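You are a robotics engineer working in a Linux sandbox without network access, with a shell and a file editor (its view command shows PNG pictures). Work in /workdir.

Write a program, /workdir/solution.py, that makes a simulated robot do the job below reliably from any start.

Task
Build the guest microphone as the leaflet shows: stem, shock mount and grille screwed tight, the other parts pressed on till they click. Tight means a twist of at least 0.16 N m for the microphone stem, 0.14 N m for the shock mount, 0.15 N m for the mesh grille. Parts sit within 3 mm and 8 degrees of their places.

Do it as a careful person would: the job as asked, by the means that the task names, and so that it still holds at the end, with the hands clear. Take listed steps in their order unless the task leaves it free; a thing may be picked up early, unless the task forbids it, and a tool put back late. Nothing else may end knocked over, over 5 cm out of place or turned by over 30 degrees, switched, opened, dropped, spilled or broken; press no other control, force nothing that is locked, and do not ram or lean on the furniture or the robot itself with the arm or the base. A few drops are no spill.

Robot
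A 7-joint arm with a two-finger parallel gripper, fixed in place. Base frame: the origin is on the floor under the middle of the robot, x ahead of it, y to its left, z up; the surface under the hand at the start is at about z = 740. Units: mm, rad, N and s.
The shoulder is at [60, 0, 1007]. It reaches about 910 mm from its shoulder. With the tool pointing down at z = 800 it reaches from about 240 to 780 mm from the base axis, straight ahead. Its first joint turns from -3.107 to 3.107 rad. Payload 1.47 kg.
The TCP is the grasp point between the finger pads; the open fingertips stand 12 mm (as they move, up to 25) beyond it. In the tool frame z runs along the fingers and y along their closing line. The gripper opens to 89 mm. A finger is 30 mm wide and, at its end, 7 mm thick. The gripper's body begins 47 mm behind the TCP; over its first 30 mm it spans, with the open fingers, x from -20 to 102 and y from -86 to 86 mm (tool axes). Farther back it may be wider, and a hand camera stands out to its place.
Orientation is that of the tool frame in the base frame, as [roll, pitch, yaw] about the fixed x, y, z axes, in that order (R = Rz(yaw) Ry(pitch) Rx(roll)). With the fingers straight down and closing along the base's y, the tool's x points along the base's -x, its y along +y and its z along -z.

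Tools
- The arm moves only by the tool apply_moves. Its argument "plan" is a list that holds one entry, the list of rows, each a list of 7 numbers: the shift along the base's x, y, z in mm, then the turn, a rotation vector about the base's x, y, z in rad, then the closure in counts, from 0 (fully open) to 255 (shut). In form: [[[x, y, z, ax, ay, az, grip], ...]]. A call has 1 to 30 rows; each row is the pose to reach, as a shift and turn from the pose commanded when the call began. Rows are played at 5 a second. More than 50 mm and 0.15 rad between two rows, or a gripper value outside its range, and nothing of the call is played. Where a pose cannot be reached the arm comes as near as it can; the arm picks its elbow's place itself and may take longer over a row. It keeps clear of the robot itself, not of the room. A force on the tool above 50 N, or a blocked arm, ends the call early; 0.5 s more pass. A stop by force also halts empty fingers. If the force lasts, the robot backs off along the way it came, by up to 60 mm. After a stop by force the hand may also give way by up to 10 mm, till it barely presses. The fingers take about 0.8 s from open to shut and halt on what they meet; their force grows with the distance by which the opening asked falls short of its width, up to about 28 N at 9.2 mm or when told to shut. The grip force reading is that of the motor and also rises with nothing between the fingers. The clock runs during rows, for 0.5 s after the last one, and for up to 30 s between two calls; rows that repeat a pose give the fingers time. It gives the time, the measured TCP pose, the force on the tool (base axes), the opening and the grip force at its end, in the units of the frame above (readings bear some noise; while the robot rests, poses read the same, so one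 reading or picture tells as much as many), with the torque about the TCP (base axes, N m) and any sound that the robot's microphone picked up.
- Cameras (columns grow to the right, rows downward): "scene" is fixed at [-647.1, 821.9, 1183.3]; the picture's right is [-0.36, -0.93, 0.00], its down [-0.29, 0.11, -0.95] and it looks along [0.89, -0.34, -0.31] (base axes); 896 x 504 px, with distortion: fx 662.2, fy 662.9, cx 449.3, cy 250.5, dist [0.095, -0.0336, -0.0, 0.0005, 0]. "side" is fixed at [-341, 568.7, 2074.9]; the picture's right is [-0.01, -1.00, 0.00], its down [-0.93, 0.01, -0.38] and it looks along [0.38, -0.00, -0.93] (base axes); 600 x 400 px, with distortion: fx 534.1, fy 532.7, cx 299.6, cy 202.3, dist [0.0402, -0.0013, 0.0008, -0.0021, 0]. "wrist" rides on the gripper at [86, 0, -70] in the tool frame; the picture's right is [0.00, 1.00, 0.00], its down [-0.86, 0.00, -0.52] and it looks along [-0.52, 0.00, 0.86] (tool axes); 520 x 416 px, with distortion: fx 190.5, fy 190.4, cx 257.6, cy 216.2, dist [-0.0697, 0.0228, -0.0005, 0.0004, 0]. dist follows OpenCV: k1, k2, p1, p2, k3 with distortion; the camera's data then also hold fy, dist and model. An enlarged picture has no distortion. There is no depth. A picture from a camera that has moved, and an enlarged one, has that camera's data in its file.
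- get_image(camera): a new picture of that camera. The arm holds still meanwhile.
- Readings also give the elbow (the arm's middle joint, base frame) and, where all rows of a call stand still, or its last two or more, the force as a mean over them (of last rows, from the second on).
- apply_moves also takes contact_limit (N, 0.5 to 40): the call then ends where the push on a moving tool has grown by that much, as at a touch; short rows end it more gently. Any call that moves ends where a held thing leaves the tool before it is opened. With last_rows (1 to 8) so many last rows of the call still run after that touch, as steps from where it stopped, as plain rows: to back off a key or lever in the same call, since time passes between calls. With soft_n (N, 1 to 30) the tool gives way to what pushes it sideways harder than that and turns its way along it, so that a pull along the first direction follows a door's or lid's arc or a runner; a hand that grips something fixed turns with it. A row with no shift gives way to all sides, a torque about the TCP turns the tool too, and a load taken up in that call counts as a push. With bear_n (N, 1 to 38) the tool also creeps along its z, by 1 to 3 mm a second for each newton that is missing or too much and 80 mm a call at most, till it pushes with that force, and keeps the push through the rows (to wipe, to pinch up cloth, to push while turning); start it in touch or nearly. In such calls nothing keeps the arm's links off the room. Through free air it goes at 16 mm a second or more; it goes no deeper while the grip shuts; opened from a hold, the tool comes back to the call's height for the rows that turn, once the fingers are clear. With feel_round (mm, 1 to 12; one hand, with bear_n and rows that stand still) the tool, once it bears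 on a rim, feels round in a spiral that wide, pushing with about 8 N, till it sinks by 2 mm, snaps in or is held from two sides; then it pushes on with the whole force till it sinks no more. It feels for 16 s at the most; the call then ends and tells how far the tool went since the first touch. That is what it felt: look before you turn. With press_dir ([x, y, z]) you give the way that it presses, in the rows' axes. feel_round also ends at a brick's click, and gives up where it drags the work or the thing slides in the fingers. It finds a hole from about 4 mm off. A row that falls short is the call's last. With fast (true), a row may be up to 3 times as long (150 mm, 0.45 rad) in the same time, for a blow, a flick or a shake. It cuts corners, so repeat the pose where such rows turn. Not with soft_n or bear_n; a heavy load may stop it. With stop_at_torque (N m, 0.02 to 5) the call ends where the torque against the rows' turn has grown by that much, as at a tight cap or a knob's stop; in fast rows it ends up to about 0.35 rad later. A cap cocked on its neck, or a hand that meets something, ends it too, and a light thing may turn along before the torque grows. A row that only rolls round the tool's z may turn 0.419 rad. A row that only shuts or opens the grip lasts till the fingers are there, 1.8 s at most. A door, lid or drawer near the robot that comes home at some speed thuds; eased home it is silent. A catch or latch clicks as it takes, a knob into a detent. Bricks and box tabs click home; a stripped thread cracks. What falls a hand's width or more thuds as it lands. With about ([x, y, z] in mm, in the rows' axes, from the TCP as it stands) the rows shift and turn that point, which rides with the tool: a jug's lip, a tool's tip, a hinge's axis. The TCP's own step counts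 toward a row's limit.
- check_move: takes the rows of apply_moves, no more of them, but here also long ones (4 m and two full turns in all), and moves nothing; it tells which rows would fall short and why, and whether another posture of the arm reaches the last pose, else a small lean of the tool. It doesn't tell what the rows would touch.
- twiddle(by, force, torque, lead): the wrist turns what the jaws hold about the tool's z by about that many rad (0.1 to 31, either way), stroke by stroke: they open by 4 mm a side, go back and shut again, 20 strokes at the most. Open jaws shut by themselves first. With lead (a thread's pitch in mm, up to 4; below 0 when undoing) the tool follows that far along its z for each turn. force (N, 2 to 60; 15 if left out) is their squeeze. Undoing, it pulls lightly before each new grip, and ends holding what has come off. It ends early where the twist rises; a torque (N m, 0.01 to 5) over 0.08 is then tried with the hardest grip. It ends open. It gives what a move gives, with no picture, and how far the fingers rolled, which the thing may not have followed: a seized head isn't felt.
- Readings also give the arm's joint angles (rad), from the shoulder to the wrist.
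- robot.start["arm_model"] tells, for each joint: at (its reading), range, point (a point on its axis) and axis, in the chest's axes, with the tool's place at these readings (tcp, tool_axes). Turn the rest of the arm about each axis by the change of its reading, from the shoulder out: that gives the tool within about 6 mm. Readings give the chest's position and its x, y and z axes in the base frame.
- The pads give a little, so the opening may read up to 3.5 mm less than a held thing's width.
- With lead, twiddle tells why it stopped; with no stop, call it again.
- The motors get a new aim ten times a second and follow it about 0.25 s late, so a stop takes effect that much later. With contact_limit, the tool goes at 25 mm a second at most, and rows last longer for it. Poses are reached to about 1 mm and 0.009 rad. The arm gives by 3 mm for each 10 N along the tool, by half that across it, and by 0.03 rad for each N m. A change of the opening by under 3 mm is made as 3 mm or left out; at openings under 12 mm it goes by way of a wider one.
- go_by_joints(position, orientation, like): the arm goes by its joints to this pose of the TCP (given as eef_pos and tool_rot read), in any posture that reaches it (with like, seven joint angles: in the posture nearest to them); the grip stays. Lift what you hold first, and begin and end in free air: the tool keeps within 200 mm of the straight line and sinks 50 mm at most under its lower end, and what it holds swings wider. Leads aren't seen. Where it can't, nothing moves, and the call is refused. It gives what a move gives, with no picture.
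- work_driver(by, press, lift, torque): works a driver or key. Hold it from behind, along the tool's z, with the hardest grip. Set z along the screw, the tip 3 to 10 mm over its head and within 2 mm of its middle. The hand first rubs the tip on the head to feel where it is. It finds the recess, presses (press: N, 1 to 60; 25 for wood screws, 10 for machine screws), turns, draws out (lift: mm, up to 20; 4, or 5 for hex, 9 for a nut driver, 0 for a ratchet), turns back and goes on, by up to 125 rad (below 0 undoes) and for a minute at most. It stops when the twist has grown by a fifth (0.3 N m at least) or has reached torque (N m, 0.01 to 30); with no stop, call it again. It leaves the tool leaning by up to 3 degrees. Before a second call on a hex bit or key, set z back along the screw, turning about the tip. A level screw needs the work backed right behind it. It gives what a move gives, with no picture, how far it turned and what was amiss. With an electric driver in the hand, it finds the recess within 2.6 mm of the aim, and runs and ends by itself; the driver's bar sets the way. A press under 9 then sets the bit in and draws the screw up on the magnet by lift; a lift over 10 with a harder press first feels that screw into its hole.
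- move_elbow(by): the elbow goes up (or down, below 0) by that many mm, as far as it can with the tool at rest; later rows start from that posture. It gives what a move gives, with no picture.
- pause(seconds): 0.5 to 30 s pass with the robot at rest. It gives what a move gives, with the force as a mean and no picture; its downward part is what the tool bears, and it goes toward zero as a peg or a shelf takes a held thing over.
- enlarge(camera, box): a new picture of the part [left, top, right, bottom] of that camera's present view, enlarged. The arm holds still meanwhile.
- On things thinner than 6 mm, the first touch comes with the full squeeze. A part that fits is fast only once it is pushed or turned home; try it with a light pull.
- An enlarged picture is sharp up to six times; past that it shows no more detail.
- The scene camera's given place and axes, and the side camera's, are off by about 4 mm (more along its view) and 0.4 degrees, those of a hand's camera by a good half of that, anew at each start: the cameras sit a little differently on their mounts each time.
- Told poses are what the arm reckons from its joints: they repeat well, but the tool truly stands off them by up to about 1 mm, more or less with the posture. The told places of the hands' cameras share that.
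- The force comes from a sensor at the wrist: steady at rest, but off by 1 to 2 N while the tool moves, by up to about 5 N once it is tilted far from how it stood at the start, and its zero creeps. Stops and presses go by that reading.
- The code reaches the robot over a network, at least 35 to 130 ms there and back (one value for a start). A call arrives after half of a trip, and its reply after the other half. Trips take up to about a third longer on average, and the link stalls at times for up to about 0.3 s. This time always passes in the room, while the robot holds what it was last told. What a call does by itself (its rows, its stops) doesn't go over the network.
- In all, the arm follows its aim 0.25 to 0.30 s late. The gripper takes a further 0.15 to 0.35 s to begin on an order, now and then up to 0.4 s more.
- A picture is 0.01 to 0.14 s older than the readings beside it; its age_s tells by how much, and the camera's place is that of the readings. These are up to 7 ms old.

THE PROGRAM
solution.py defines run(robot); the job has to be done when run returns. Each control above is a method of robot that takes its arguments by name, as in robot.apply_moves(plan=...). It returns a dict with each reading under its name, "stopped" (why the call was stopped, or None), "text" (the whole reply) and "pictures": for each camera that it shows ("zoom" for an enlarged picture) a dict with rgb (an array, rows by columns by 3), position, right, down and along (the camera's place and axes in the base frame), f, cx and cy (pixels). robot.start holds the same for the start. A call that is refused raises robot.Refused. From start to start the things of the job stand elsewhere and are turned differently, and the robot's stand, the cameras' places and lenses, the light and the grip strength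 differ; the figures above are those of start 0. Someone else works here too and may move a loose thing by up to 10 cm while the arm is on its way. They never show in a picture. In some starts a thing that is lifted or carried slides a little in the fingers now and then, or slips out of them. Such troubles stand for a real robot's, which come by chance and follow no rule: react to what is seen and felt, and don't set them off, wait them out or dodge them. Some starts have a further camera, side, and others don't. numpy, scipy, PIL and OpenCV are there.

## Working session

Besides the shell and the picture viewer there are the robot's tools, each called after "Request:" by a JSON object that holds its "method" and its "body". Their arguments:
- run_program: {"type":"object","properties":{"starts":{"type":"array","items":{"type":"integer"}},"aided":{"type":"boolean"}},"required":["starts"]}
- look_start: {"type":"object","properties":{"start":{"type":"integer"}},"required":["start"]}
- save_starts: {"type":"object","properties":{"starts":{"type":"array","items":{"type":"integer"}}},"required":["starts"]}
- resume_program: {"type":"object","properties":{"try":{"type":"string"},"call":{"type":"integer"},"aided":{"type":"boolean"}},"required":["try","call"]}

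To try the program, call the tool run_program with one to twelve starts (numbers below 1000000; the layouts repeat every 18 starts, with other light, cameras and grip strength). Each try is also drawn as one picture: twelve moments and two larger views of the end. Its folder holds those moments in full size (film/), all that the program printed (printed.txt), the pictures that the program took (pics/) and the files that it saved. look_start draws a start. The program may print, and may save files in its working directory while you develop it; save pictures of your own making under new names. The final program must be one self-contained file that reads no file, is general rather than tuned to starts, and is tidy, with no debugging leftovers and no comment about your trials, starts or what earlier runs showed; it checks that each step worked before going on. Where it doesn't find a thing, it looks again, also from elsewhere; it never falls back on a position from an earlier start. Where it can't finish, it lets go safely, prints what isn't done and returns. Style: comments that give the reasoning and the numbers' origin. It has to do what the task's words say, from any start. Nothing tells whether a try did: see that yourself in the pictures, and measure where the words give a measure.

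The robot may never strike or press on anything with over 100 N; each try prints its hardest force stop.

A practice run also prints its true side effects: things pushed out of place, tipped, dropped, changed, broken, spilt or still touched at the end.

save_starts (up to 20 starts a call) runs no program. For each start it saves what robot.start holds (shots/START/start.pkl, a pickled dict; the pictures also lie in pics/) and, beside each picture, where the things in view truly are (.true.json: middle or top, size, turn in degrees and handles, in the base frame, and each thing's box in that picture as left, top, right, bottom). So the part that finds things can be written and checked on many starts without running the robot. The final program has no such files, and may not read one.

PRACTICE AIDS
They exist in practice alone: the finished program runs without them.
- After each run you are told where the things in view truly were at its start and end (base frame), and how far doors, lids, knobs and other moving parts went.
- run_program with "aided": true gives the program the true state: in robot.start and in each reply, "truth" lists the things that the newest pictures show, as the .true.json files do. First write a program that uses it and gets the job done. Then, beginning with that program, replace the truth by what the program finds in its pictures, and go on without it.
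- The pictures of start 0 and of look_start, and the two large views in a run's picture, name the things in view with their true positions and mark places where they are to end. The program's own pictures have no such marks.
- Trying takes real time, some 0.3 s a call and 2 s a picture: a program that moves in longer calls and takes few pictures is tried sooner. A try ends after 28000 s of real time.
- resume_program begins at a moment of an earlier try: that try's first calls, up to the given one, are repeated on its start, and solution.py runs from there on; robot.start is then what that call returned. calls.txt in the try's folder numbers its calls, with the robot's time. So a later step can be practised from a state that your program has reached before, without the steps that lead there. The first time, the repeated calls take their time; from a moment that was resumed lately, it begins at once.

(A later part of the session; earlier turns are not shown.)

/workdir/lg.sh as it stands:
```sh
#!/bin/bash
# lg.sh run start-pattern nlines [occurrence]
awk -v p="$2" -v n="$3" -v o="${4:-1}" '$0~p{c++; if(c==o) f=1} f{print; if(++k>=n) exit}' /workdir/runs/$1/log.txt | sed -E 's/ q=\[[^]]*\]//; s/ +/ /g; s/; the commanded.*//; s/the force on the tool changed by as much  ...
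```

```bash
cd /workdir; W=165 ./lg.sh 029_start52 "^insert foam" 400 | grep -v "^ spot\|^ =" | head -75; for s in 49 50 54 56; do ./lg.sh 029_start$s "^insert foam" 30 | grep -m3 "TRUTH\|TOUCH"; done
```

```text
insert foam cover cpu=94
 #360 t=623.4 n=14 [-211.06 202.55 231.34 -0.04 -0.09 0.51 111.74] -> [328.6, 472.3, 1064.2] w=50.4 F=[-0.2, -0.2, -0.2] Mz=-0.01 
 hold True H0=0.68 H1=0.68 pic 361 moved [0.36 0.51 0.35 -0.07 -0.03 0.01] foam cover c=[329 472.4 1040.7] tilt=0.4 err=[0 1.4 -1.3] true tilt=1 tool err [1.4 -0.3 1
 check True 0.75 pic 363 foot c=[309.4 491 763 ] tilt=0.0 err=[0.4 0 0 ] true tilt=0 yaw=-45.8/-45.0
 check True 0.57 pic 361 body c=[329.2 472 889.5] tilt=0.0 err=[1.2 0 -0.5] true tilt=0
 check False 0.00 pic 361 capsule c=[329.2 472 940 ] tilt=0.0 err=[1.2 0 0 ] true tilt=0
 check True 0.59 pic 361 mesh grille c=[329.2 472.3 944.5] tilt=0.0 err=[1.2 0.3 -0.5] true tilt=0
 #364 t=626.3 n=3 [0.15 -0.21 -32.01 0.01 -0.01 0 111.74] -> [330.0, 471.7, 1032.2] w=50.4 F=[-0.1, -0.3, -0.7] Mz=-0.02 
 hold True H0=0.66 H1=0.66 pic 365 moved [-0.29 -0.03 -0.26 -0.01 -0.01 -0.01] foam cover c=[330.5 471.8 1008.9] tilt=0.4 err=[1.5 0.8 -1.1] true tilt=1 tool err [1.
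 check True 0.51 pic 365 body c=[329.5 472.4 889.5] tilt=0.0 err=[1.5 0.4 -0.5] true tilt=0
 check False 0.00 pic 365 capsule c=[329.5 472.4 940 ] tilt=0.0 err=[1.5 0.4 0 ] true tilt=0
 check True 0.47 pic 365 mesh grille c=[329.4 472.3 944.5] tilt=0.0 err=[1.4 0.3 -0.5] true tilt=0
 #367 t=628.7 n=3 [-1.03 0.64 -9.28 0 0 0.01 111.74] -> [328.7, 472.6, 1023.0] w=50.4 F=[-0.2, -0.6, -0.5] Mz=-0.01 
 #368 t=630.1 n=3 [0.27 -0.26 -0.08 0 0 0 111.74] -> [328.6, 472.5, 1023.2] w=50.4 F=[-0.2, -0.5, -0.5] Mz=-0.01 
 #369 t=632.4 n=18 [0.37 -0.16 -17.28 0 0 0 111.74] {'contact_limit': 2.5} -> [329.1, 471.9, 1016.9] w=50.7 F=[0.1, -0.1, 2.4] Mz=-0.02 stopped in row 9: the held th
 TRUTH foam cover [329.0, 470.0, 996.0] -> [327.0, 467.0, 983.0] tilt 10 at #370
 #370 t=634.0 n=1 [0 0 0 0 0 0 60.17] -> [329.2, 471.6, 1016.7] w=67.6 F=[-0.1, 0.1, -0.5] Mz=-0.02 
 #371 t=635.5 n=4 [0.27 0.09 70 0 0 0 60.17] -> [329.3, 471.5, 1087.2] w=67.6 F=[-0.2, -0.1, -0.6] Mz=-0.02 
 inserted over_seat=2.0
press foam cover cpu=95
 #372 t=637.3 n=1 [0 0 0 0 0 0 255.] -> [329.5, 471.5, 1087.1] w=0.0 F=[-0.2, -0.1, -0.5] Mz=-0.02 
 #374 t=639.3 n=4 [-0.12 0.8 -8.34 0 0 -0.18 255 ] -> [329.8, 472.7, 1078.4] w=0.0 F=[-0.4, -0.6, -0.6] Mz=-0.01 
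 check False 0.19 pic 375 foam cover c=[329.4 472.3 955.1] tilt=0.0 err=[2.4 3.3 -24.9] true tilt=8
SETBACK in press: it is not to be seen on its place
SETBACK in advance: it is not to be seen on its place
back_off cpu=95
 #376 t=641.0 n=1 [0 0 0 0 0 0 220.62] -> [329.7, 472.7, 1078.3] w=12.0 F=[-0.1, -0.6, -0.4] Mz=-0.02 
 #377 t=643.6 n=3 [-0.01 -0.09 45 0 0 0 220.62] {'contact_limit': 10} -> [329.1, 473.1, 1122.9] w=12.0 F=[-0.1, -0.7, -0.4] Mz=-0.01 
advance foam cover cpu=95
inspect foam cover cpu=95
 #379 t=645.9 n=5 [97.38 -73.71 34.79 0 0 -0.13 220.62] -> [427.0, 398.6, 1158.3] w=12.0 F=[-0.2, -0.2, -0.2] Mz=-0.03 
 #382 t=649.6 n=11 [-135.36 137.4 -11.18 0 0 1.04 220.62] -> [290.7, 536.6, 1147.3] w=12.0 F=[-0.4, -0.5, -0.1] Mz=-0.02 
 #385 t=652.7 n=8 [-11.13 -150.06 11.72 0.29 -0.35 0.51 220.62] -> [280.6, 386.1, 1159.2] w=12.0 F=[0.3, 0.2, -0.8] Mz=-0.01 
 on_seat True [0.65 0.64 0.64 0.66 0.64 0.16 0.27 0.24 0.15 0.2 0.23 0.16]
 inspect True 1.22 foam cover c=[328.4 469.2 978.2] tilt=7.9 err=[1.4 0.2 -1.8] true tilt=8
press foam cover cpu=97
 #387 t=655.7 n=1 [0 0 0 0 0 0 255.] -> [280.1, 386.1, 1159.0] w=0.0 F=[0.2, -0.2, -0.6] Mz=0.0 
 #389 t=658.0 n=6 [50.05 86.61 -56.89 -0.38 0.23 0.13 255 ] -> [330.3, 472.6, 1101.6] w=0.0 F=[-0.2, -0.3, -0.6] Mz=-0.01 
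 check True 0.81 pic 390 foam cover c=[328 469.4 978.3] tilt=8.1 err=[1 0.4 -1.7] true tilt=8
SETBACK in press: it does not sit on its place
SETBACK in advance: it does not sit on its place
back_off cpu=97
 #391 t=659.7 n=1 [0 0 0 0 0 0 220.62] -> [330.5, 472.6, 1101.6] w=12.0 F=[-0.1, -0.4, -0.7] Mz=-0.01 
 #392 t=662.3 n=3 [-0.22 -0.18 45 0 0 0 220.62] {'contact_limit': 10} -> [330.1, 472.4, 1146.7] w=12.0 F=[0.1, -0.4, -0.7] Mz=-0.03 
advance foam cover cpu=97
inspect foam cover cpu=97
 #394 t=664.3 n=4 [-21.78 7.53 -61.95 0 0.01 -0.13 220.62] -> [308.8, 480.4, 1084.4] w=12.0 F=[-0.4, -0.6, -0.4] Mz=-0.02 
 #397 t=668.1 n=11 [100.28 -48.47 7.48 0 -0.01 -1.05 220.62] -> [409.2, 431.3, 1092.3] w=12.0 F=[-0.1, -0.6, -0.5] Mz=-0.02 
 #400 t=671.3 n=8 [-85.73 -109.06 -37.34 0.43 -0.16 -0.51 220.62] -> [323.3, 322.3, 1055.2] w=12.0 F=[0.2, -0.7, -0.5] Mz=0.02 
 on_seat True [0.65 0.61 0.61 0.62 0.6 0.62 0.2 0.19 0.18 0.17 0.17 0.15]
 inspect True 1.22 foam cover c=[328 469.5 977.9] tilt=8.1 err=[1 0.5 -2.1] true tilt=8
pick foam cover cpu=99
approach foam cover cpu=99
 #402 t=675.0 n=1 [0 0 0 0 0 0 42.98] -> [323.4, 322.4, 1055.0] w=73.9 F=[0.1, -0.9, -0.7] Mz=0.02 
 #404 t=677.3 n=6 [-0.55 135.08 14.56 -0.28 0.12 0.31 42.98] -> [322.4, 458.1, 1069.7] w=73.9 F=[-0.1, -0.5, -0.4] Mz=-0.01 
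 approach slant=0 lean=8 hold=[0 0 51.23]
 check True 0.80 pic 405 foam cover c=[328.3 469.5 977.9] tilt=8.1 err=[1.3 0.5 -2.1] true tilt=8
 #406 t=679.0 n=3 [1.36 0.72 -10.02 0 0 0 42.98] -> [323.7, 458.3, 1059.6] w=73.9 F=[-0.1, -0.5, -0.8] Mz=-0.01 
 #407 t=682.0 n=3 [3.06 7.51 -53.38 0 0 0 42.98] {'contact_limit': 3.5} -> [327.0, 466.6, 1006.4] w=73.9 F=[-0.1, -0.5, -0.7] Mz=-0.02 
 #408 t=683.5 n=3 [0.09 -0.01 -6.12 0 0 0 42.98] {'contact_limit': 3.5} -> [327.0, 466.3, 1000.1] w=73.9 F=[-0.2, -0.5, -0.5] Mz=-0.01 
 #409 t=685.1 n=1 [0 0 0 0 0 0 111.74] -> [327.0, 466.5, 1000.9] w=50.4 F=[0.0, 1.2, 0.6] Mz=0.02 
 #410 t=687.2 n=5 [-0.34 -0.78 5.94 0 0 0 111.74] {'contact_limit': 6} -> [326.8, 464.5, 1003.3] w=50.4 F=[-0.4, -0.4, -0.3] Mz=-0.01 stopped in row 5: TOUCH
SETBACK in pick: it is caught on something
SETBACK in advance: it is caught on something
back_off cpu=100
 #411 t=688.9 n=4 [-0.32 -0.75 5.94 0 0 0 111.74] {'contact_limit': 6} -> [326.6, 464.5, 1005.2] w=50.4 F=[-0.1, -0.8, -0.5] Mz=0.0 stopped in row 4: TOUCH
 TRUTH foam cover [328.0, 472.0, 979.0] -> [328.0, 472.0, 955.0] tilt 0 at #412
 #412 t=690.2 n=1 [0 0 0 0 0 0 76.21] -> [327.0, 464.9, 1004.8] w=62.3 F=[0.1, -0.7, -0.8] Mz=-0.01 
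 #413 t=692.8 n=3 [-2.5 -6.03 44.52 0 0 0 76.21] {'contact_limit': 10} -> [323.9, 458.9, 1049.4] w=62.3 F=[-0.3, -0.3, -0.7] Mz=-0.02 
advance foam cover cpu=100
survey cpu=100
 #415 t=695.5 n=7 [-206.4 82.27 10.6 0.02 -0.07 -0.09 76.21] -> [117.7, 542.0, 1059.7] w=62.3 F=[0.0, -0.2, -0.7] Mz=-0.01 
 #419 t=698.5 n=6 [120.04 -121 0.3 0 0 0 76.21] -> [237.8, 420.2, 1060.1] w=62.3 F=[-0.1, -0.6, -0.6] Mz=-0.01 
 #423 t=701.8 n=7 [-0.06 0.8 -0.1 0.35 -0.35 0 76.21] -> [237.8, 421.3, 1059.7] w=62.3 F=[-0.1, -0.4, -0.7] Mz=0.01 
 #427 t=705.1 n=7 [120.19 -120.47 0.3 -0.36 0.35 0 76.21] -> [358.1, 301.1, 1060.2] w=62.3 F=[0.0, -0.2, -0.8] Mz=-0.02 
 #422 t=721.3 n=18 [0.06 -0.18 -17.66 0 0 0 111.74] {'contact_limit': 2.5} -> [220.5, 507.4, 1016.9] w=50.0 F=[1.3, 0.2, 0.1] Mz=0.0 stopped in row 10: TOUCH
 TRUTH foam cover [221.0, 507.0, 996.0] -> [221.0, 507.0, 955.0] tilt 0 at #423
 #430 t=735.1 n=9 [-0.04 -0.44 -12.44 0 0 0 255 ] {'contact_limit': 3.5} -> [220.4, 507.9, 1007.6] w=0.0 F=[0.5, -0.2, -0.3] Mz=0.01 snap stopped in row 9: TOUCH
 TRUTH foam cover [413.0, 201.0, 996.0] -> [414.0, 200.0, 955.0] tilt 0 at #392
 #399 t=723.4 n=8 [-0.3 -0.1 -11.97 -0.01 0 -0.01 255 ] {'contact_limit': 3.5} -> [414.0, 200.4, 1008.2] w=0.0 F=[-0.3, 0.2, 1.2] Mz=-0.02 stopped in row 7: TOUCH
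 #367 t=630.5 n=17 [0.44 -0.04 -16.83 0 0 0 111.74] {'contact_limit': 2.5} -> [184.9, 541.8, 1015.8] w=50.8 F=[-0.6, 0.6, 0.3] Mz=-0.01 stopped in row 11: TOUCH
 TRUTH foam cover [186.0, 542.0, 996.0] -> [186.0, 542.0, 955.0] tilt 0 at #368
 #375 t=643.1 n=8 [-0.02 -0.54 -11.85 0 -0.01 0 255 ] {'contact_limit': 3.5} -> [184.4, 541.9, 1006.8] w=0.0 F=[-0.7, 0.3, 0.0] Mz=-0.02 snap stopped in row 8: TOUCH
 #383 t=702.8 n=18 [-0.48 0.18 -17.1 0 0 0 111.74] {'contact_limit': 2.5} -> [255.8, 542.9, 1017.6] w=50.4 F=[-0.3, -0.1, 0.3] Mz=-0.02 stopped in row 9: TOUCH
 TRUTH foam cover [256.0, 542.0, 996.0] -> [256.0, 541.0, 955.0] tilt 0 at #384
 #391 t=715.8 n=9 [0.35 0.76 -12.32 0 0 0 255 ] {'contact_limit': 3.5} -> [257.4, 541.6, 1008.1] w=0.0 F=[0.1, -0.3, 1.0] Mz=-0.02 stopped in row 9: TOUCH
```

```bash
cd /workdir; ls; wc -l src/*.py; cat mk.sh; cat src/a_geometry.py src/b_things.py
```

```text
__pycache__
cal.pkl
col.pkl
collect.py
d0.txt
d1.txt
data.py
dev.py
dims.py
dims2.py
ed.py
exp.sh
harness.py
lg.sh
lib0.py
meas.py
mk.sh
mont.py
o0.txt
o1.txt
pics
poses.pkl
runs
shots
showdata.py
solution.py
src
src_bak2
src_bak3
src_bak4
start0
survey.py
t1.py
t10.py
t11.py
t12.out
t12.py
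t13.py
t14.py
t2.py
t2.txt
t3.py
t4.py
t5.py
t6.py
t7.py
t8.py
t9.py
v
v1.jpg
x1.py
x2.py
  109 src/a_geometry.py
  316 src/b_things.py
  330 src/c_arm.py
  307 src/d_vision.py
  319 src/e_eyes.py
  432 src/f_job.py
 1813 total
#!/bin/bash
# mk.sh dev|final
cd /workdir
if [ "$1" = final ]; then cat src/0_head.py src/[a-z]_*.py > solution.py; else cat src/[a-z]_*.py harness.py > solution.py; fi
python -m py_compile solution.py
from collections import Counter, namedtuple
from contextlib import suppress
from copy import copy
from dataclasses import dataclass
from functools import cached_property
from itertools import product

import cv2
import numpy as np
from numpy.linalg import inv
from scipy.spatial.transform import Rotation


class Setback(Exception):
    """A step did not work out; the caller may look again and retry."""


class Cramped(Setback):
    """The arm stopped short of the robot's own body."""


class Slipped(Setback):
    """The part has left the fingers."""


# ----------------------------------------------------------------------------------------------
# Poses: 4 x 4 matrices in mm, one or a stack of them
# ----------------------------------------------------------------------------------------------

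EX, EY, UP = np.eye(3)


def pose(position=(0, 0, 0), turn=(0, 0, 0)):
    """The pose at a position, turned by a rotation vector."""
    position, turn = np.broadcast_arrays(np.asarray(position, float), np.asarray(turn, float))
    result = np.zeros(position.shape[:-1] + (4, 4))
    matrices = Rotation.from_rotvec(np.array(turn).reshape(-1, 3)).as_matrix()
    result[..., :3, :3] = matrices.reshape(turn.shape + (3,))
    result[..., :3, 3] = position
    result[..., 3, 3] = 1
    return result


def turned(axis, angles):
    return pose(turn=np.multiply.outer(angles, axis))


def shifted(frame, shift):
    return pose(shift) @ frame


def place_of(frame):
    return frame[..., :3, 3]


def axis_of(frame):
    return frame[..., :3, 2]


def heading_of(frame):
    return np.arctan2(frame[..., 1, 0], frame[..., 0, 0])


def tilt_of(frame):
    return np.arccos(np.clip(frame[..., 2, 2], -1, 1))


def carry(frame, points):
    """Points given in a frame (or in each of a stack of frames), in the frame's parent."""
    return points @ np.swapaxes(frame[..., :3, :3], -1, -2) + frame[..., None, :3, 3]


def step_between(start, end):
    """Shift and rotation vector, in the base's axes, that lead from one pose to another."""
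    turn = end[..., :3, :3] @ np.swapaxes(start[..., :3, :3], -1, -2)
    vector = Rotation.from_matrix(turn.reshape(-1, 3, 3)).as_rotvec().reshape(turn.shape[:-1])
    return np.concatenate([place_of(end) - place_of(start), vector], axis=-1)


def stepped(start, step):
    result = pose(turn=step[..., 3:]) @ start
    result[..., :3, 3] = place_of(start) + step[..., :3]
    return result


def length(vectors):
    return np.linalg.norm(vectors, axis=-1)


def unit(vectors):
    return vectors / np.maximum(length(vectors), 1e-9)[..., None]


def wrapped(angles):
    return (angles + np.pi) % (2 * np.pi) - np.pi


def full_circle(count):
    return np.arange(count) * 2 * np.pi / count


def grid(*axes):
    return np.stack(np.meshgrid(*axes, indexing="ij"), axis=-1).reshape(-1, len(axes))


def midpoints(span, spacing):
    """Evenly spread fractions of a span, about one for each spacing."""
    count = max(1, round(span / spacing))
    return (np.arange(count) + 0.5) / count


# ----------------------------------------------------------------------------------------------
# Shapes: one description serves to see a thing and to keep clear of it
# ----------------------------------------------------------------------------------------------

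BOARD, WOOD, STEEL, BLACK, GREY, WHITE, BLUE, GOLD, ORANGE, CAVITY = range(10)


class Loft:
    """A rectangular core (none, for a round thing), swept up z with a changing radius round it.

    The profile lists (radius, height, colour of the surface that ends there), from the middle of
    the underside to the middle of the top. A hole is drawn as a dark disc over its mouth.
    """

    def __init__(self, profile, core=(0, 0), at=(0, 0, 0), turn=(0, 0, 0)):
        self.frame, self.core = pose(at, turn), np.array(core, float)
        self.corners = np.array([(0, profile[0][1])] + [corner[:2] for corner in profile], float)
        self.colours = [corner[2] for corner in profile]
        self.inner, self.outward = self._ring()
        along = unit(np.diff(self.corners, axis=0))
        self.normals = [self.outward * rise - UP * spread for spread, rise in along]

    def moved(self, shift):
        other = copy(self)
        other.frame = shifted(self.frame, shift)
        return other

    def _ring(self):
        """Points round the core, and the outward direction at each."""
        inner, angles = [], []
        signs = np.array([[1, 1], [-1, 1], [-1, -1], [1, -1], [1, 1]])
        for quarter, (here, onward) in enumerate(zip(signs * self.core, signs[1:] * self.core)):
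            side = np.linspace(here, onward, int(length(onward - here) / 2) + 1)[1:]
            inner += [here] * 17 + list(side)
            angles += list(quarter + np.arange(17) / 16) + [quarter + 1] * len(side)
        angles, flat = np.array(angles) * np.pi / 2, np.zeros(len(angles))
        return np.c_[inner, flat], np.c_[np.cos(angles), np.sin(angles), flat]

    def _rim(self, index):
        radius, height = self.corners[index]
        return self.inner * (radius > 0) + self.outward * radius + UP * height

    def _rows(self, band, spacing):
        low, high = self._rim(band), self._rim(band + 1)
        return [low + (high - low) * t for t in midpoints(length(high - low).max(), spacing)]

    @staticmethod
    def _thinned(row, spacing):
        along = np.append(0, np.cumsum(length(np.diff(row, axis=0))))
        return np.searchsorted(along, midpoints(along[-1], spacing) * along[-1])

    def _placed(self, points, directions, *numbers):
        columns = [carry(self.frame, points)] + [d @ self.frame[:3, :3].T for d in directions]
        return np.column_stack(columns + [np.broadcast_to(n, len(points)) for n in numbers])

    def spots(self, spacing):
        """Surface samples as rows of point, normal, colour and area."""
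        for band, colour in enumerate(self.colours):
            rows = self._rows(band, spacing)
            width = length(self._rim(band + 1) - self._rim(band)).mean() / len(rows)
            for row in rows:
                keep = self._thinned(row, spacing)
                area = width * length(np.diff(row, axis=0)).sum() / len(keep)
                yield self._placed(row[keep], [self.normals[band][keep]], colour, area)

    def edges(self, spacing):
        """Edge samples as rows of point, tangent, the two faces' normals, and whether the edge
        shows as a line when it is not on the outline."""
        for index in range(1, len(self.colours)):
            rim, below, above = self._rim(index), self.normals[index - 1], self.normals[index]
            keep = self._thinned(rim, min(spacing, 0.35 * (self.corners[index, 0] + self.core[0])))
            marked = self.colours[index - 1] != self.colours[index] or below[0] @ above[0] < 0.3
            tangents = np.cross(UP, self.outward[keep])
            yield self._placed(rim[keep], [tangents, below[keep], above[keep]], marked)
        for band, normals in enumerate(self.normals):
            if self.corners[band + 1, 1] - self.corners[band, 1] > 2.5:  # a wall can be an outline
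                bends = length(np.roll(normals, -1, axis=0) - normals) > 1e-6
                tangents = unit(self._rim(band + 1) - self._rim(band))[bends]
                faces = [normals[bends], np.roll(normals, -1, axis=0)[bends]]
                for row in self._rows(band, spacing):
                    yield self._placed(row[bends], [tangents, *faces], False)

    def distance(self, points):
        """Distance from the solid, below zero inside it."""
        local = carry(inv(self.frame), points)
        beyond = np.abs(local[:, :2]) - self.core
        radial = length(np.maximum(beyond, 0)) + np.minimum(beyond.max(1), 0)
        least = np.full(len(points), np.inf)
        for (r0, z0), (r1, z1) in zip(self.corners, self.corners[1:]):
            if z1 > z0:
                height = np.clip(local[:, 2], z0, z1)
                aside = radial - np.interp(height, (z0, z1), (r0, r1))
                over = local[:, 2] - height
                least = np.minimum(least, np.where(over, np.hypot(aside.clip(0), over), aside))
        return least


def block(size, colour, top=None, **placing):
    """A box that stands on its origin."""
    profile = [(0.2, 0, colour), (0.2, size[2], colour), (0, size[2], top or colour)]
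    return Loft(profile, core=np.array(size[:2]) / 2 - 0.2, **placing)


def farthest_out(points):
    """The points that stand out in some direction; they span the outline from any side."""
    directions = np.random.default_rng(0).normal(size=(400, 3))
    return np.unique(points[np.argmax(directions @ points.T, axis=1)], axis=0)


class Shape:
    def __init__(self, *lofts, spacing=2.5):
        self.lofts = lofts
        spots = np.concatenate([row for loft in lofts for row in loft.spots(spacing)])
        outside = spots[:, :3] + 0.3 * spots[:, 3:6]  # leave out what another piece covers
        spots = spots[np.min([loft.distance(outside) for loft in lofts], axis=0) > 0]
        # 300 spots, drawn by area, are enough to score a pose by its colours.
        draw = np.random.default_rng(0).choice(len(spots), 300, p=spots[:, 7] / spots[:, 7].sum())
        self.spots, self.normals = spots[draw, :3], spots[draw, 3:6]
        self.colours = spots[draw, 6].astype(int)
        edges = [np.concatenate(list(loft.edges(spacing))) for loft in lofts]
        self.hulls = [farthest_out(rows[:, :3]) for rows in edges]
        edges = np.concatenate(edges)
        self.edges, self.tangents, self.before, self.after = np.split(edges[:, :12], 4, axis=1)
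        self.marked = edges[:, 12] > 0
        self.centre = (self.edges.min(0) + self.edges.max(0)) / 2
        self.radius = length(self.edges - self.centre).max()
        self.extremes = farthest_out(self.edges)

    def distance(self, frame, points, horizon):
        """Distance of points from the shape; beyond the horizon, from the ball round it."""
        local = carry(inv(frame), points.reshape(-1, 3))
        least = length(local - self.centre) - self.radius
        near = least < horizon
        least[near] = np.min([loft.distance(local[near]) for loft in self.lofts], axis=0)
        return least.reshape(points.shape[:-1])


# ----------------------------------------------------------------------------------------------
# The things. Sizes in mm are measured from close pictures.
# ----------------------------------------------------------------------------------------------

TABLE_Z = 740.0
BOARD_Z = 746.0
BOARD_SIZE = np.array([580.0, 260.0])
STUD_AT = np.array([28.0, 0.0, 0.0])  # on the foot
SOCKET_AT = np.array([-48.0, 0.0, 0.0])

BOARD_SHAPE = Shape(block((*BOARD_SIZE, BOARD_Z - TABLE_Z), BOARD), spacing=8)
HOLDER_SHAPE = Shape(block((32, 40, 16), GREY))
LEAFLET_SHAPE = Shape(block((420, 306, 1), WHITE, at=(0, 76.5, 132.5), turn=EX * np.pi / 3),
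                      spacing=8)
FOOT_SHAPE = Shape(
    Loft([(24, 0, BLACK), (26, 4, BLACK), (26, 15, BLACK), (25, 18, BLACK), (0, 18, GREY)],
         core=(54, 26)),
    block((18, 26, 16), BLACK, top=WHITE, at=SOCKET_AT + UP * 18),
    block((4.7, 12.8, 0.05), WHITE, top=BLACK, at=SOCKET_AT + UP * 34),
    Loft([(3.75, 18, STEEL), (3.75, 28, STEEL), (3, 29, STEEL), (0, 29, WHITE)], at=STUD_AT))
STEM_SHAPE = Shape(Loft([
    (15, 0, STEEL), (15, 19.5, STEEL), (8, 19.5, STEEL), (8, 56, STEEL), (11, 56, STEEL),
    (11, 60, STEEL), (3.75, 60, STEEL), (3.75, 70, STEEL), (0, 70, STEEL)]))
MOUNT_SHAPE = Shape(Loft([
    (15, 0, BLACK), (15, 14, BLACK), (29, 14, BLACK), (29, 43, BLACK), (28, 44, BLACK),
    (23, 44, GREY), (0, 44, BLACK)]))
BODY_SHAPE = Shape(Loft([
    (19, 0, BLUE), (21, 2, BLUE), (21, 34, BLUE), (21, 36, STEEL), (21, 71, BLUE), (21, 80, STEEL),
    (17.5, 80, BLUE), (17.5, 87, STEEL), (3.5, 87, STEEL), (3.5, 95, GOLD), (0, 95, GOLD)]))
CAPSULE_SHAPE = Shape(Loft([
    (4, 0, BLACK), (11, 0, GOLD), (11.5, 0.5, GOLD), (11.5, 21, GOLD), (10.5, 22, GOLD),
    (9, 22, GOLD), (0, 22, WHITE)]), spacing=1.8)
GRILLE_SHAPE = Shape(Loft([
    (18, 0, BLACK), (21, 0, STEEL), (21, 8, STEEL), (21.5, 39, GREY), (19.5, 45, STEEL),
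    (0, 46, WHITE)]))
FOAM_SHAPE = Shape(Loft([
    (22, 0, CAVITY), (26.7, 0, ORANGE), (28.7, 2, ORANGE), (28.7, 45, ORANGE), (28, 50, ORANGE),
    (25.7, 54.5, ORANGE), (19, 57.3, ORANGE), (0, 58, ORANGE)]))
SCREEN_SHAPE = Shape(
    block((4, 12, 16), STEEL),
    block((12.5, 16, 26.5), BLACK, at=UP * 16),
    Loft([(2.75, 42.5, STEEL), (2.75, 142, STEEL), (0, 142, STEEL)]),
    Loft([(35, -4, GREY), (39, -4, BLACK), (40, -3, BLACK), (40, 3, BLACK), (39, 4, BLACK),
          (35, 4, BLACK), (0, 4, GREY)], at=UP * 182, turn=EY * np.pi / 2))


def stances(shape, *turns):
    """The shape turned in these ways, with its middle at the origin."""
    return np.concatenate([np.reshape(turn, (-1, 4, 4)) for turn in turns]) @ pose(-shape.centre)


@dataclass(eq=False)
class Thing:
    name: str
    shape: Shape
    stances: np.ndarray = None  # the ways in which it may be found resting, in the board's axes
    blob: float = 0.0  # radius of the patch of its colours that it makes from above
    shake: tuple = (4, 4, 3, 0.12, 0.12, 0.12)  # how far off (mm, rad) a guess at its pose may be
    pose: np.ndarray = None  # None while its place is not known

    @property
    def centre(self):
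        return carry(self.pose, self.shape.centre[None])[0]


@dataclass(eq=False)
class Part(Thing):
    seat: np.ndarray = None  # where the middle of its underside belongs, on the foot
    entry: float = 0.0  # how far over that it first meets what it goes on
    rest: float = 0.0  # how far over it the part comes to rest, till it is screwed or pressed
    width: float = 0.0  # between the pads
    waist: float = 0.0  # the height on its axis at which the fingers take it
    other_grips: tuple = ()  # more widths and waists, for when it lies awkwardly
    round: bool = True
    twist: float = 0.0  # that makes it tight (N m); none for a part that clicks
    lead: float = 0.0  # of its thread
    crown: float = 0.0  # the height of the face on which fingertips can press it
    pin: float = 0.0  # the room that they leave between them there
    squeeze: float = 0.0  # the opening that holds it; shut for all but the soft foam


def round_part(name, shape, blob, seat, **facts):
    """A part that may stand, lean over an edge of the board, stand on its head or lie."""
    quarters, sixteenths = turned(UP, full_circle(4)), turned(UP, full_circle(16))
    turns = (np.eye(4), quarters @ turned(EY, 0.25), turned(EY, np.pi),
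             sixteenths @ turned(EY, np.pi / 2))
    return Part(name, shape, stances(shape, *turns), blob, seat=STUD_AT + UP * seat, **facts)


def make_parts():
    """The parts in the leaflet's order. Pads reach 12 mm past the waist, which leaves the
    fingertips 4 mm or more short of what the part goes on."""
    return [
        round_part("microphone stem", STEM_SHAPE, 18, seat=18, entry=11, rest=4.5, width=30,
                   waist=16, other_grips=((16, 38),), twist=0.16, lead=1.25),
        round_part("shock mount", MOUNT_SHAPE, 29, seat=78, entry=10, rest=4.5, width=58,
                   waist=24, twist=0.14, lead=1.25),
        round_part("microphone body", BODY_SHAPE, 28, seat=96, entry=26, rest=2, width=42,
                   waist=58, other_grips=((42, 40), (42, 20)), crown=87, pin=16),
        round_part("microphone capsule", CAPSULE_SHAPE, 12, seat=183, entry=8, rest=3, width=23,
                   waist=16, crown=22),
        round_part("mesh grille", GRILLE_SHAPE, 21, seat=176, entry=29, rest=3.5, width=43,
                   waist=26, twist=0.15, lead=1.0),
        round_part("foam cover", FOAM_SHAPE, 29, seat=178.5, entry=43.5, rest=2, width=58,
                   waist=42, crown=58, squeeze=50),
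        Part("pop screen", SCREEN_SHAPE, stances(SCREEN_SHAPE, turned(UP, full_circle(24)[:12])),
             18, (4, 4, 0.5, 0.01, 0.01, 0.15), seat=SOCKET_AT + UP * 18.5, entry=15.5, rest=3,
             width=8, waist=206, round=False, crown=222),
    ]


CELL = 4.0  # of the maps from above, which cover all that the arm can reach
MAP_CORNER = np.array([-900.0, -900.0])
MAP = np.pad(grid(*[np.arange(480) * CELL] * 2) + MAP_CORNER, [(0, 0), (0, 1)]).reshape(480, 480, 3)
CLUTTER_Z = TABLE_Z + 110  # unknown things count as this high; a heap of cloth is about 90


class Room:
    """Where things are believed to be."""

    def __init__(self):
        self.board = Thing("work board", BOARD_SHAPE)
        self.foot = Thing("microphone foot", FOOT_SHAPE)
        self.leaflet = Thing("leaflet", LEAFLET_SHAPE,
                             stances(LEAFLET_SHAPE, turned(UP, np.linspace(-0.6, 0.6, 11))), 0,
                             (15, 15, 0, 0, 0, 0.08))
        self.holder = Thing("pop screen's holder", HOLDER_SHAPE)
        self.parts = make_parts()
        self.built = []  # the parts that are home
        self.clutter = np.full(MAP.shape[:2], 1000.0)  # distance from anything unknown

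    def known(self, but=()):
        things = [self.foot, self.leaflet, self.holder, *self.parts]
        return [thing for thing in things if thing.pose is not None and thing not in but]

    def home(self, part):
        return self.foot.pose @ pose(part.seat)

    def near_home(self, part):
        return length((part.centre - place_of(self.home(part)))[:2]) < 30

    def place_foot(self, frame):
        self.foot.pose = frame
        for part in self.built:
            part.pose = None if frame is None else self.home(part)

    def assembly(self):
        """The foot with all that is built on it, as one thing to look for."""
        shape = Shape(*FOOT_SHAPE.lofts,
                      *[loft.moved(part.seat) for part in self.built for loft in part.shape.lofts])
        return Thing(self.foot.name, shape, stances(shape, turned(UP, full_circle(24))), 55,
                     (10, 10, 0, 0, 0, 0.15))

    def on_board(self, points):
        """Points in the board's frame: x along it, y away from the robot."""
        return carry(inv(self.board.pose), points.reshape(-1, 3)).reshape(points.shape)

    def beyond_board(self, points):
        """How far points lie outside the board's edge; below zero over the board."""
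        return (np.abs(self.on_board(points)[..., :2]) - BOARD_SIZE / 2).max(-1)

    def height(self, points):
        """Of points over the table or the board."""
        return points[..., 2] - np.where(self.beyond_board(points) < 0, BOARD_Z, TABLE_Z)

    def settled(self, shape, poses):
        """The poses, raised or lowered till the shape rests on the table or the board."""
        return shifted(poses, -self.height(carry(poses, shape.extremes)).min(-1)[..., None] * UP)

    def distance(self, points, ignore=(), horizon=30):
        """Distance of points from the nearest thing that stands on the table or the board."""
        cells = ((points[..., :2] - MAP_CORNER) / CELL).round().astype(int).clip(0, len(MAP) - 1)
        least = np.hypot(self.clutter[cells[..., 0], cells[..., 1]],
                         (points[..., 2] - CLUTTER_Z).clip(0))
        for thing in self.known(ignore):
            least = np.minimum(least, thing.shape.distance(thing.pose, points, horizon))
        return least
```

```bash
cd /workdir; cat src/c_arm.py
```

```text
# ----------------------------------------------------------------------------------------------
# The arm
# ----------------------------------------------------------------------------------------------

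FULL_OPENING = 89.0
FINGER_HALF_WIDTH = 15.0
HAND_DOWN = turned(EY, np.pi)  # fingers down; the camera is on the -x side and looks along +x
SAFE_Z = 1040.0  # TCP height at which the fingertips pass 10 mm or more over the leaflet


def tip_reach(opening):
    """How far the fingertips stand beyond the TCP: 12 mm open, 25 shut, on 55 mm links."""
    return np.sqrt(55.0 ** 2 - (opening / 2 - 9.0) ** 2) - 30.0


def box_points(x, y, z, spacing):
    """Points on the faces of a box with the given ranges."""
    axes = [np.linspace(a, b, int(np.ceil(abs(b - a) / spacing)) + 1) for a, b in (x, y, z)]
    points = grid(*axes)
    return points[np.any((points == points.min(0)) | (points == points.max(0)), axis=1)]


def gripper_pieces(opening):
    """The gripper's outside in the tool frame, from the data sheet and from pictures of it."""
    tip, pad = tip_reach(opening), opening / 2
    width = (-FINGER_HALF_WIDTH, FINGER_HALF_WIDTH)
    finger = np.concatenate([box_points(width, (pad, pad + 7), (tip - 16, tip), 8),
                             grid([-5, 5], [pad + 14], [tip - 20, tip - 9]),  # a rib on its back
                             box_points(width, (pad, pad + 14), (tip - 60, tip - 28), 16)])
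    knuckle = box_points((-12, 12), (pad + 14, 57 + opening / 3), (-90, tip - 60), 24)
    palm = box_points((-25, 25), (-52, 52), (-75, -47), 26)
    return [finger, finger * [1, -1, 1], knuckle, knuckle * [1, -1, 1], palm]


def hand_points(opening):
    return np.concatenate([
        *gripper_pieces(opening),
        box_points((-38, 38), (-52, 52), (-150, -95), 28),  # housing
        box_points((-58, -38), (-16, 16), (-119, -80), 20),  # the box on its back
        box_points((-38, 38), (-58, 58), (-200, -170), 39),  # flange and its plug
        box_points((72, 104), (-17, 17), (-102, -60), 17),  # camera
        box_points((50, 80), (-15, 15), (-135, -115), 30),  # its bracket
    ])


LINK_RADII = np.array([55.0] * 7 + [60, 55, 48])
# A mast stands on the robot at about (-105, 170). The upper arm meets it with the first joint at
# 1.85, and turns of the hand can add 0.3 to what is planned.
MAST_SIDE = 1.55


class Kinematics:
    """The arm's joints, for many poses at once, with the elbow upright (third joint at zero)."""

    def __init__(self, start):
        model = start["arm_model"]
        chest = pose(start["chest position"])
        chest[:3, :3] = np.transpose(start["chest axes"])
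        tool = pose(model["tcp"])
        tool[:3, :3] = np.transpose(model["tool_axes"])
        self.tool = chest @ tool
        self.readings = np.array(model["at"])
        self.points = carry(chest, np.array(model["point"]))
        self.axes = unit(np.array(model["axis"]) @ chest[:3, :3].T)
        # Plans stay off the stops, the stretched elbow and the straight wrist (sixth joint at
        # zero), where the wrist would flip.
        self.low, self.high = (np.array(model["range"]) + [0.08, -0.08]).T
        self.low[3], self.low[5] = 0.45, 0.25

    def forward(self, joints):
        """Tool poses, and a point and the direction of each joint's axis."""
        frame = np.tile(np.eye(4), (len(joints), 1, 1))
        points, axes = [], []
        for point, axis, change in zip(self.points, self.axes, (joints - self.readings).T):
            points.append(carry(frame, point[None])[:, 0])
            axes.append(frame[:, :3, :3] @ axis)
            frame = frame @ pose(point) @ turned(axis, change) @ pose(-point)
        return frame @ self.tool, np.stack(points, axis=1), np.stack(axes, axis=1)

    def follow(self, tools, seed):
        """Joint angles near the seed for each tool pose (damped least squares), and which fit."""
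        joints = np.array(np.broadcast_to(seed, (len(tools), 7)))
        joints[:, 0] += joints[:, 2]
        joints[:, 2] = 0
        scale = np.array([1 / 300] * 3 + [1] * 3)  # 300 mm weigh as much as a radian
        active = np.arange(len(tools))
        for _ in range(40):
            reached, points, axes = self.forward(joints[active])
            error = step_between(reached, tools[active]) * scale
            far = length(error) > 5e-4
            if not far.any():
                return joints, np.ones(len(tools), bool)
            levers = np.cross(axes, place_of(reached)[:, None] - points)
            jacobian = (np.concatenate([levers, axes], axis=2) * scale)[far]
            jacobian[:, 2] = 0
            normal = jacobian @ np.swapaxes(jacobian, 1, 2) + 1e-3 * np.eye(7)
            change = np.linalg.solve(normal, jacobian @ error[far, :, None])[..., 0]
            active = active[far]
            joints[active] += change / np.maximum(1, np.abs(change).max(1, keepdims=True) / 0.4)
        return joints, ~np.isin(np.arange(len(tools)), active)

    def solve(self, tools):
        """Joint angles for each tool pose, and which of them are usable."""
        away = place_of(tools) - 250 * axis_of(tools) - self.points[0]  # shoulder to wrist
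        seed = np.tile([0.0, 0.3, 0.0, 1.7, 0.0, 1.2, 0.0], (len(tools), 1))
        seed[:, 0] = np.arctan2(away[:, 1], away[:, 0])
        seed[:, 6] = wrapped(seed[:, 0] - heading_of(tools))
        joints, fits = self.follow(tools, seed)
        joints[:, [0, 4, 6]] = wrapped(joints[:, [0, 4, 6]])
        return joints, fits & np.all((joints > self.low) & (joints < self.high), axis=1)

    def link_centres(self, joints):
        """Centres of balls that hold the forearm, the elbow and the wrist."""
        tools, points, axes = self.forward(joints)
        forearm = [points[:, 5] - axes[:, 4] * back for back in range(0, 350, 57)]
        return np.stack(forearm + [points[:, 3], points[:, 6],
                                   place_of(tools) - 240 * axis_of(tools)], axis=1)


class Arm:
    """Moves the hand through what is known of the room, and keeps the last readings."""

    def __init__(self, robot, room):
        self.robot, self.room = robot, room
        self.kinematics = Kinematics(robot.start)
        self.asked_opening = FULL_OPENING
        self.held = None  # the part in the fingers
        self.hold = None  # its pose in the tool frame
        self.held_width = 0.0
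        self.clicked = False  # since this was last cleared
        self.read(robot.start)

    def read(self, reply):
        self.reply = reply
        turn = Rotation.from_euler("xyz", reply["tool_rot"]).as_rotvec()
        self.tool = pose(reply["eef_pos"], turn)
        self.joints = np.array(reply["joint angles"])
        self.opening = reply["gripper_width"]
        heard = str(reply.get("heard"))  # a push fit snaps going in, and pops coming out
        self.clicked = (self.clicked or "snap" in heard or "click" in heard) and "pop" not in heard
        if self.held:
            self.held.pose = self.tool @ self.hold

    def take_hold(self, part, hold):
        self.held, self.hold = part, hold
        part.pose = self.tool @ hold

    def play(self, steps, **options):
        """Runs rows (shift and turn from here) and tells whether a stop ended them."""
        closure = np.clip(255 * (1 - self.asked_opening / FULL_OPENING), 0, 255)
        rows = [[*map(float, step), float(closure)] for step in steps]
        try:
            self.read(self.robot.apply_moves(plan=[rows], **options))
        except self.robot.Refused as refusal:
            raise Setback(f"a move was refused ({refusal})") from refusal
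        stop = self.reply["stopped"] or ""
        if self.held and self.opening < self.held_width / 2:
            self.held = None
            raise Slipped("it slipped out of the fingers")
        if self.held and "left the tool" in stop:
            raise Slipped("the pads no longer feel it")
        if "robot's body" in stop:
            raise Cramped("the arm came too near the robot's body")
        if "passed its limit" in stop or "blocked" in stop:
            raise Setback("the hand met something")
        return bool(stop)

    def set_opening(self, opening):
        self.asked_opening = min(opening, FULL_OPENING)
        self.play(np.zeros((1, 6)))

    def bear(self, force, rows, **options):
        """Presses down with a force for so many rows."""
        self.play(np.zeros((rows, 6)), bear_n=force, press_dir=[0, 0, -1], **options)

    def relax(self, force):
        """Takes off such a push. The arm's aim then lies about 0.75 mm a newton deeper than the
        hand; a stop by force on the way up brings the two together again."""
        self.play(np.outer(np.linspace(0.075, 0.75, 10) * force, [0, 0, 1, 0, 0, 0]),
                  contact_limit=force / 2)

    def right_elbow(self, slack):
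        """The elbow drifts aside as the hand turns. Past the slack (mm), it is put upright."""
        joints, _ = self.kinematics.follow(self.tool[None], self.joints)
        if length(self.kinematics.forward(joints)[1][0, 3] - self.reply["elbow"]) > slack:
            with suppress(self.robot.Refused):
                self.read(self.robot.move_elbow(by=80))

    def glide(self, *legs):
        """Runs along chains of close poses, easing off at the end of each chain."""
        path, stalls = np.concatenate([self._eased(leg) for leg in legs]), 0
        while len(path):
            if stalls or len(path) > 8:
                self.right_elbow(15 if self.joints[0] > MAST_SIDE - 0.2 else 45)
            steps = step_between(self.tool, path[:30 if not stalls else 2])
            # Rotation vectors jump at half a turn, so a call ends short of that.
            count = int(np.argmax(np.append(length(steps[:, 3:]) > 2.4, True)))
            try:
                self.play(steps[:count])
            except Cramped:  # go on from there in short calls, with the elbow raised between them
                stalls += 1
                if stalls > 2:
                    raise
                left = step_between(self.tool, path[:count])
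                path = path[np.argmin(length(left[:, :3]) + 300 * length(left[:, 3:])):]
                continue
            if length(place_of(self.tool) - place_of(path[count - 1])) > 12:
                raise Setback("the arm fell short of its aim")
            path = path[count:]

    @staticmethod
    def _eased(leg):
        steps = step_between(leg[:-1], leg[1:])
        # A row may go 50 mm and 0.15 rad; the rest is room for the arm's lag.
        cost = np.maximum(length(steps[:, :3]) / 45, length(steps[:, 3:]) / 0.115) + 1e-9
        along = np.append(0, np.cumsum(cost))
        paces = np.array([0.5] + [1.0] * max(0, int(np.ceil(along[-1] - 1.3))) + [0.6, 0.2])
        marks = np.interp(np.cumsum(paces) / paces.sum() * along[-1], along, np.arange(len(leg)))
        index = np.minimum(marks.astype(int), len(steps) - 1)
        return stepped(leg[index], steps[index] * (marks - index)[:, None])

    def slide(self, target):
        """A straight move."""
        self.glide(np.stack([self.tool, target]))

    def feel(self, target, pace=20.0, force=3.5):
        """A straight move, by pace mm a row, that ends at a touch; tells whether it did.

        The force reads up to 2 N off on the move, so a lighter touch could not be trusted.
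        """
        step = step_between(self.tool, target)
        count = int(np.clip(np.ceil(max(length(step[:3]) / pace, length(step[3:]) / 0.1)), 1, 30))
        return self.play(np.outer(np.arange(1, count + 1) / count, step), contact_limit=force)

    def moving_points(self):
        points = hand_points(self.opening)
        if self.held:
            shape = self.held.shape
            points = np.r_[points, carry(self.hold, np.r_[shape.extremes, shape.spots[:100]])]
        return points

    def gaps(self, tools, joints, points, ignore=()):
        """For each pose: the gaps between things and the arm, which carries these points in its
        tool frame, and the arm's least height over the table."""
        room, ignore = self.room, (*ignore, self.held)
        links, hand = self.kinematics.link_centres(joints), carry(tools, points)
        column = length(hand[..., :2] - self.kinematics.points[0, :2]) - 75  # the arm's own foot
        gaps = np.c_[room.distance(links, ignore, horizon=90) - LINK_RADII,
                     np.minimum(room.distance(hand, ignore), column)]
        return gaps, np.minimum((room.height(links) - LINK_RADII).min(1), room.height(hand).min(1))

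    def ranked(self, paths, points, margin, ignore=(), merits=0.0):
        """Of short paths (a stack of stacks of poses), those that the arm can follow with a
        margin to all things. First come those with most air round them and least travel."""
        keep = np.flatnonzero(self.room.height(carry(paths, points)).min(axis=(1, 2)) > 1.5)
        if len(keep):
            joints, usable = self.kinematics.solve(paths[keep].reshape(-1, 4, 4))
            usable = usable.reshape(len(keep), -1).all(1)
            keep, joints = keep[usable], joints.reshape(len(keep), -1, 7)[usable]
        if not len(keep):
            return paths[keep]
        gaps, heights = self.gaps(paths[keep].reshape(-1, 4, 4), joints.reshape(-1, 7), points, ignore)
        gaps, heights = gaps.reshape(len(keep), -1), heights.reshape(len(keep), -1)
        free = (gaps.min(1) > margin) & (heights.min(1) > 1.5)
        cost = (np.sqrt(((30 - gaps).clip(0) ** 2).sum(1)) / 10
                + 2 * length(joints[:, 0] - self.joints)
                + 10 * (np.abs(joints[..., 6]).max(1) - 2.4).clip(0)  # the last joint near its stop
                + 60 * (joints[..., 0].max(1) - MAST_SIDE).clip(0)
                - np.broadcast_to(merits, len(paths))[keep])
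        return paths[keep[free][np.argsort(cost[free])]]

    def climb(self, tool, joints, points, inward):
        """The way up from a pose, perhaps sloping towards the robot, as far as it is in reach
        and has 12 mm of air (or, less a little, as much as at its foot). Gives poses and joints."""
        slope = UP + inward * unit((self.kinematics.points[0] - place_of(tool)) * (1, 1, 0))
        tools = shifted(tool, np.outer(np.arange(0, 460, 10), slope))
        joints, fits = self.kinematics.follow(tools, joints)
        gaps = self.gaps(tools, joints, points)[0].min(1)
        good = fits & (joints[:, 3] > 0.4) & (gaps >= min(12, gaps[0] - 2))
        count = 1 + np.argmin(np.append(good[1:], False))
        return tools[:count], joints[:count]

    def route(self, target):
        """Legs of the lowest free way to a pose: up, across by the joints, down. Or None."""
        kinematics, points = self.kinematics, self.moving_points()
        ends = (self.tool, self.joints), (target, kinematics.solve(target[None])[0][0])
        lowest = min(self.tool[2, 3], target[2, 3])
        for slopes in product((0, 0.7), repeat=2):
            climbs = [self.climb(*end, points, slope) for end, slope in zip(ends, slopes)]
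            for level in lowest + np.arange(0, 400, 30):
                (up, first), (down, last) = (
                    (tools[:count], joints[count - 1]) for tools, joints in climbs
                    for count in [max(1, np.sum(tools[:, 2, 3] < level + 5))])
                middle = np.linspace(first, last, int(np.abs(last - first).max() / 0.03) + 2)
                across = kinematics.forward(middle)[0]
                # Across, the hand keeps 18 mm of air (less only near an end that has less), and
                # stays over the height of loose parts, since one may have been moved unseen.
                gaps, heights = self.gaps(across, middle, points)
                gaps, way = gaps.min(1), np.abs(middle - first).max(1)
                needed = np.minimum(gaps[0] - 1 + 25 * way, gaps[-1] - 1 + 25 * (way[-1] - way))
                if np.all(gaps >= np.clip(needed, 3, 18)) and heights.min() > 64:
                    across[0], across[-1] = up[-1], down[-1]
                    return [leg for leg in (up, across, down[::-1]) if len(leg) > 1]
        return None

    def allows(self, poses):
        """Asks the robot whether it can follow these poses without meeting itself."""
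        rows, turn = [], np.zeros(3)
        for step in step_between(self.tool, poses):  # past half a turn, keep the way round
            ways = step[3:] + np.outer((0, -2 * np.pi), unit(step[3:]))
            turn = ways[np.argmin(length(ways - turn))]
            rows.append([*map(float, step[:3]), *map(float, turn), 0.0])
        try:
            return "fall short" not in self.robot.check_move(plan=[rows])["text"]
        except self.robot.Refused:
            return False

    def go_to_first(self, paths):
        """Goes to the start of the first of these paths to which there is a way; gives that path,
        or None."""
        for path in paths[:8]:
            legs = self.route(path[0])
            if legs:
                way = np.concatenate(legs)
                if self.allows(np.r_[way[np.linspace(0, len(way) - 1, 16).astype(int)], path]):
                    self.glide(*legs)
                    return path
        return None
```

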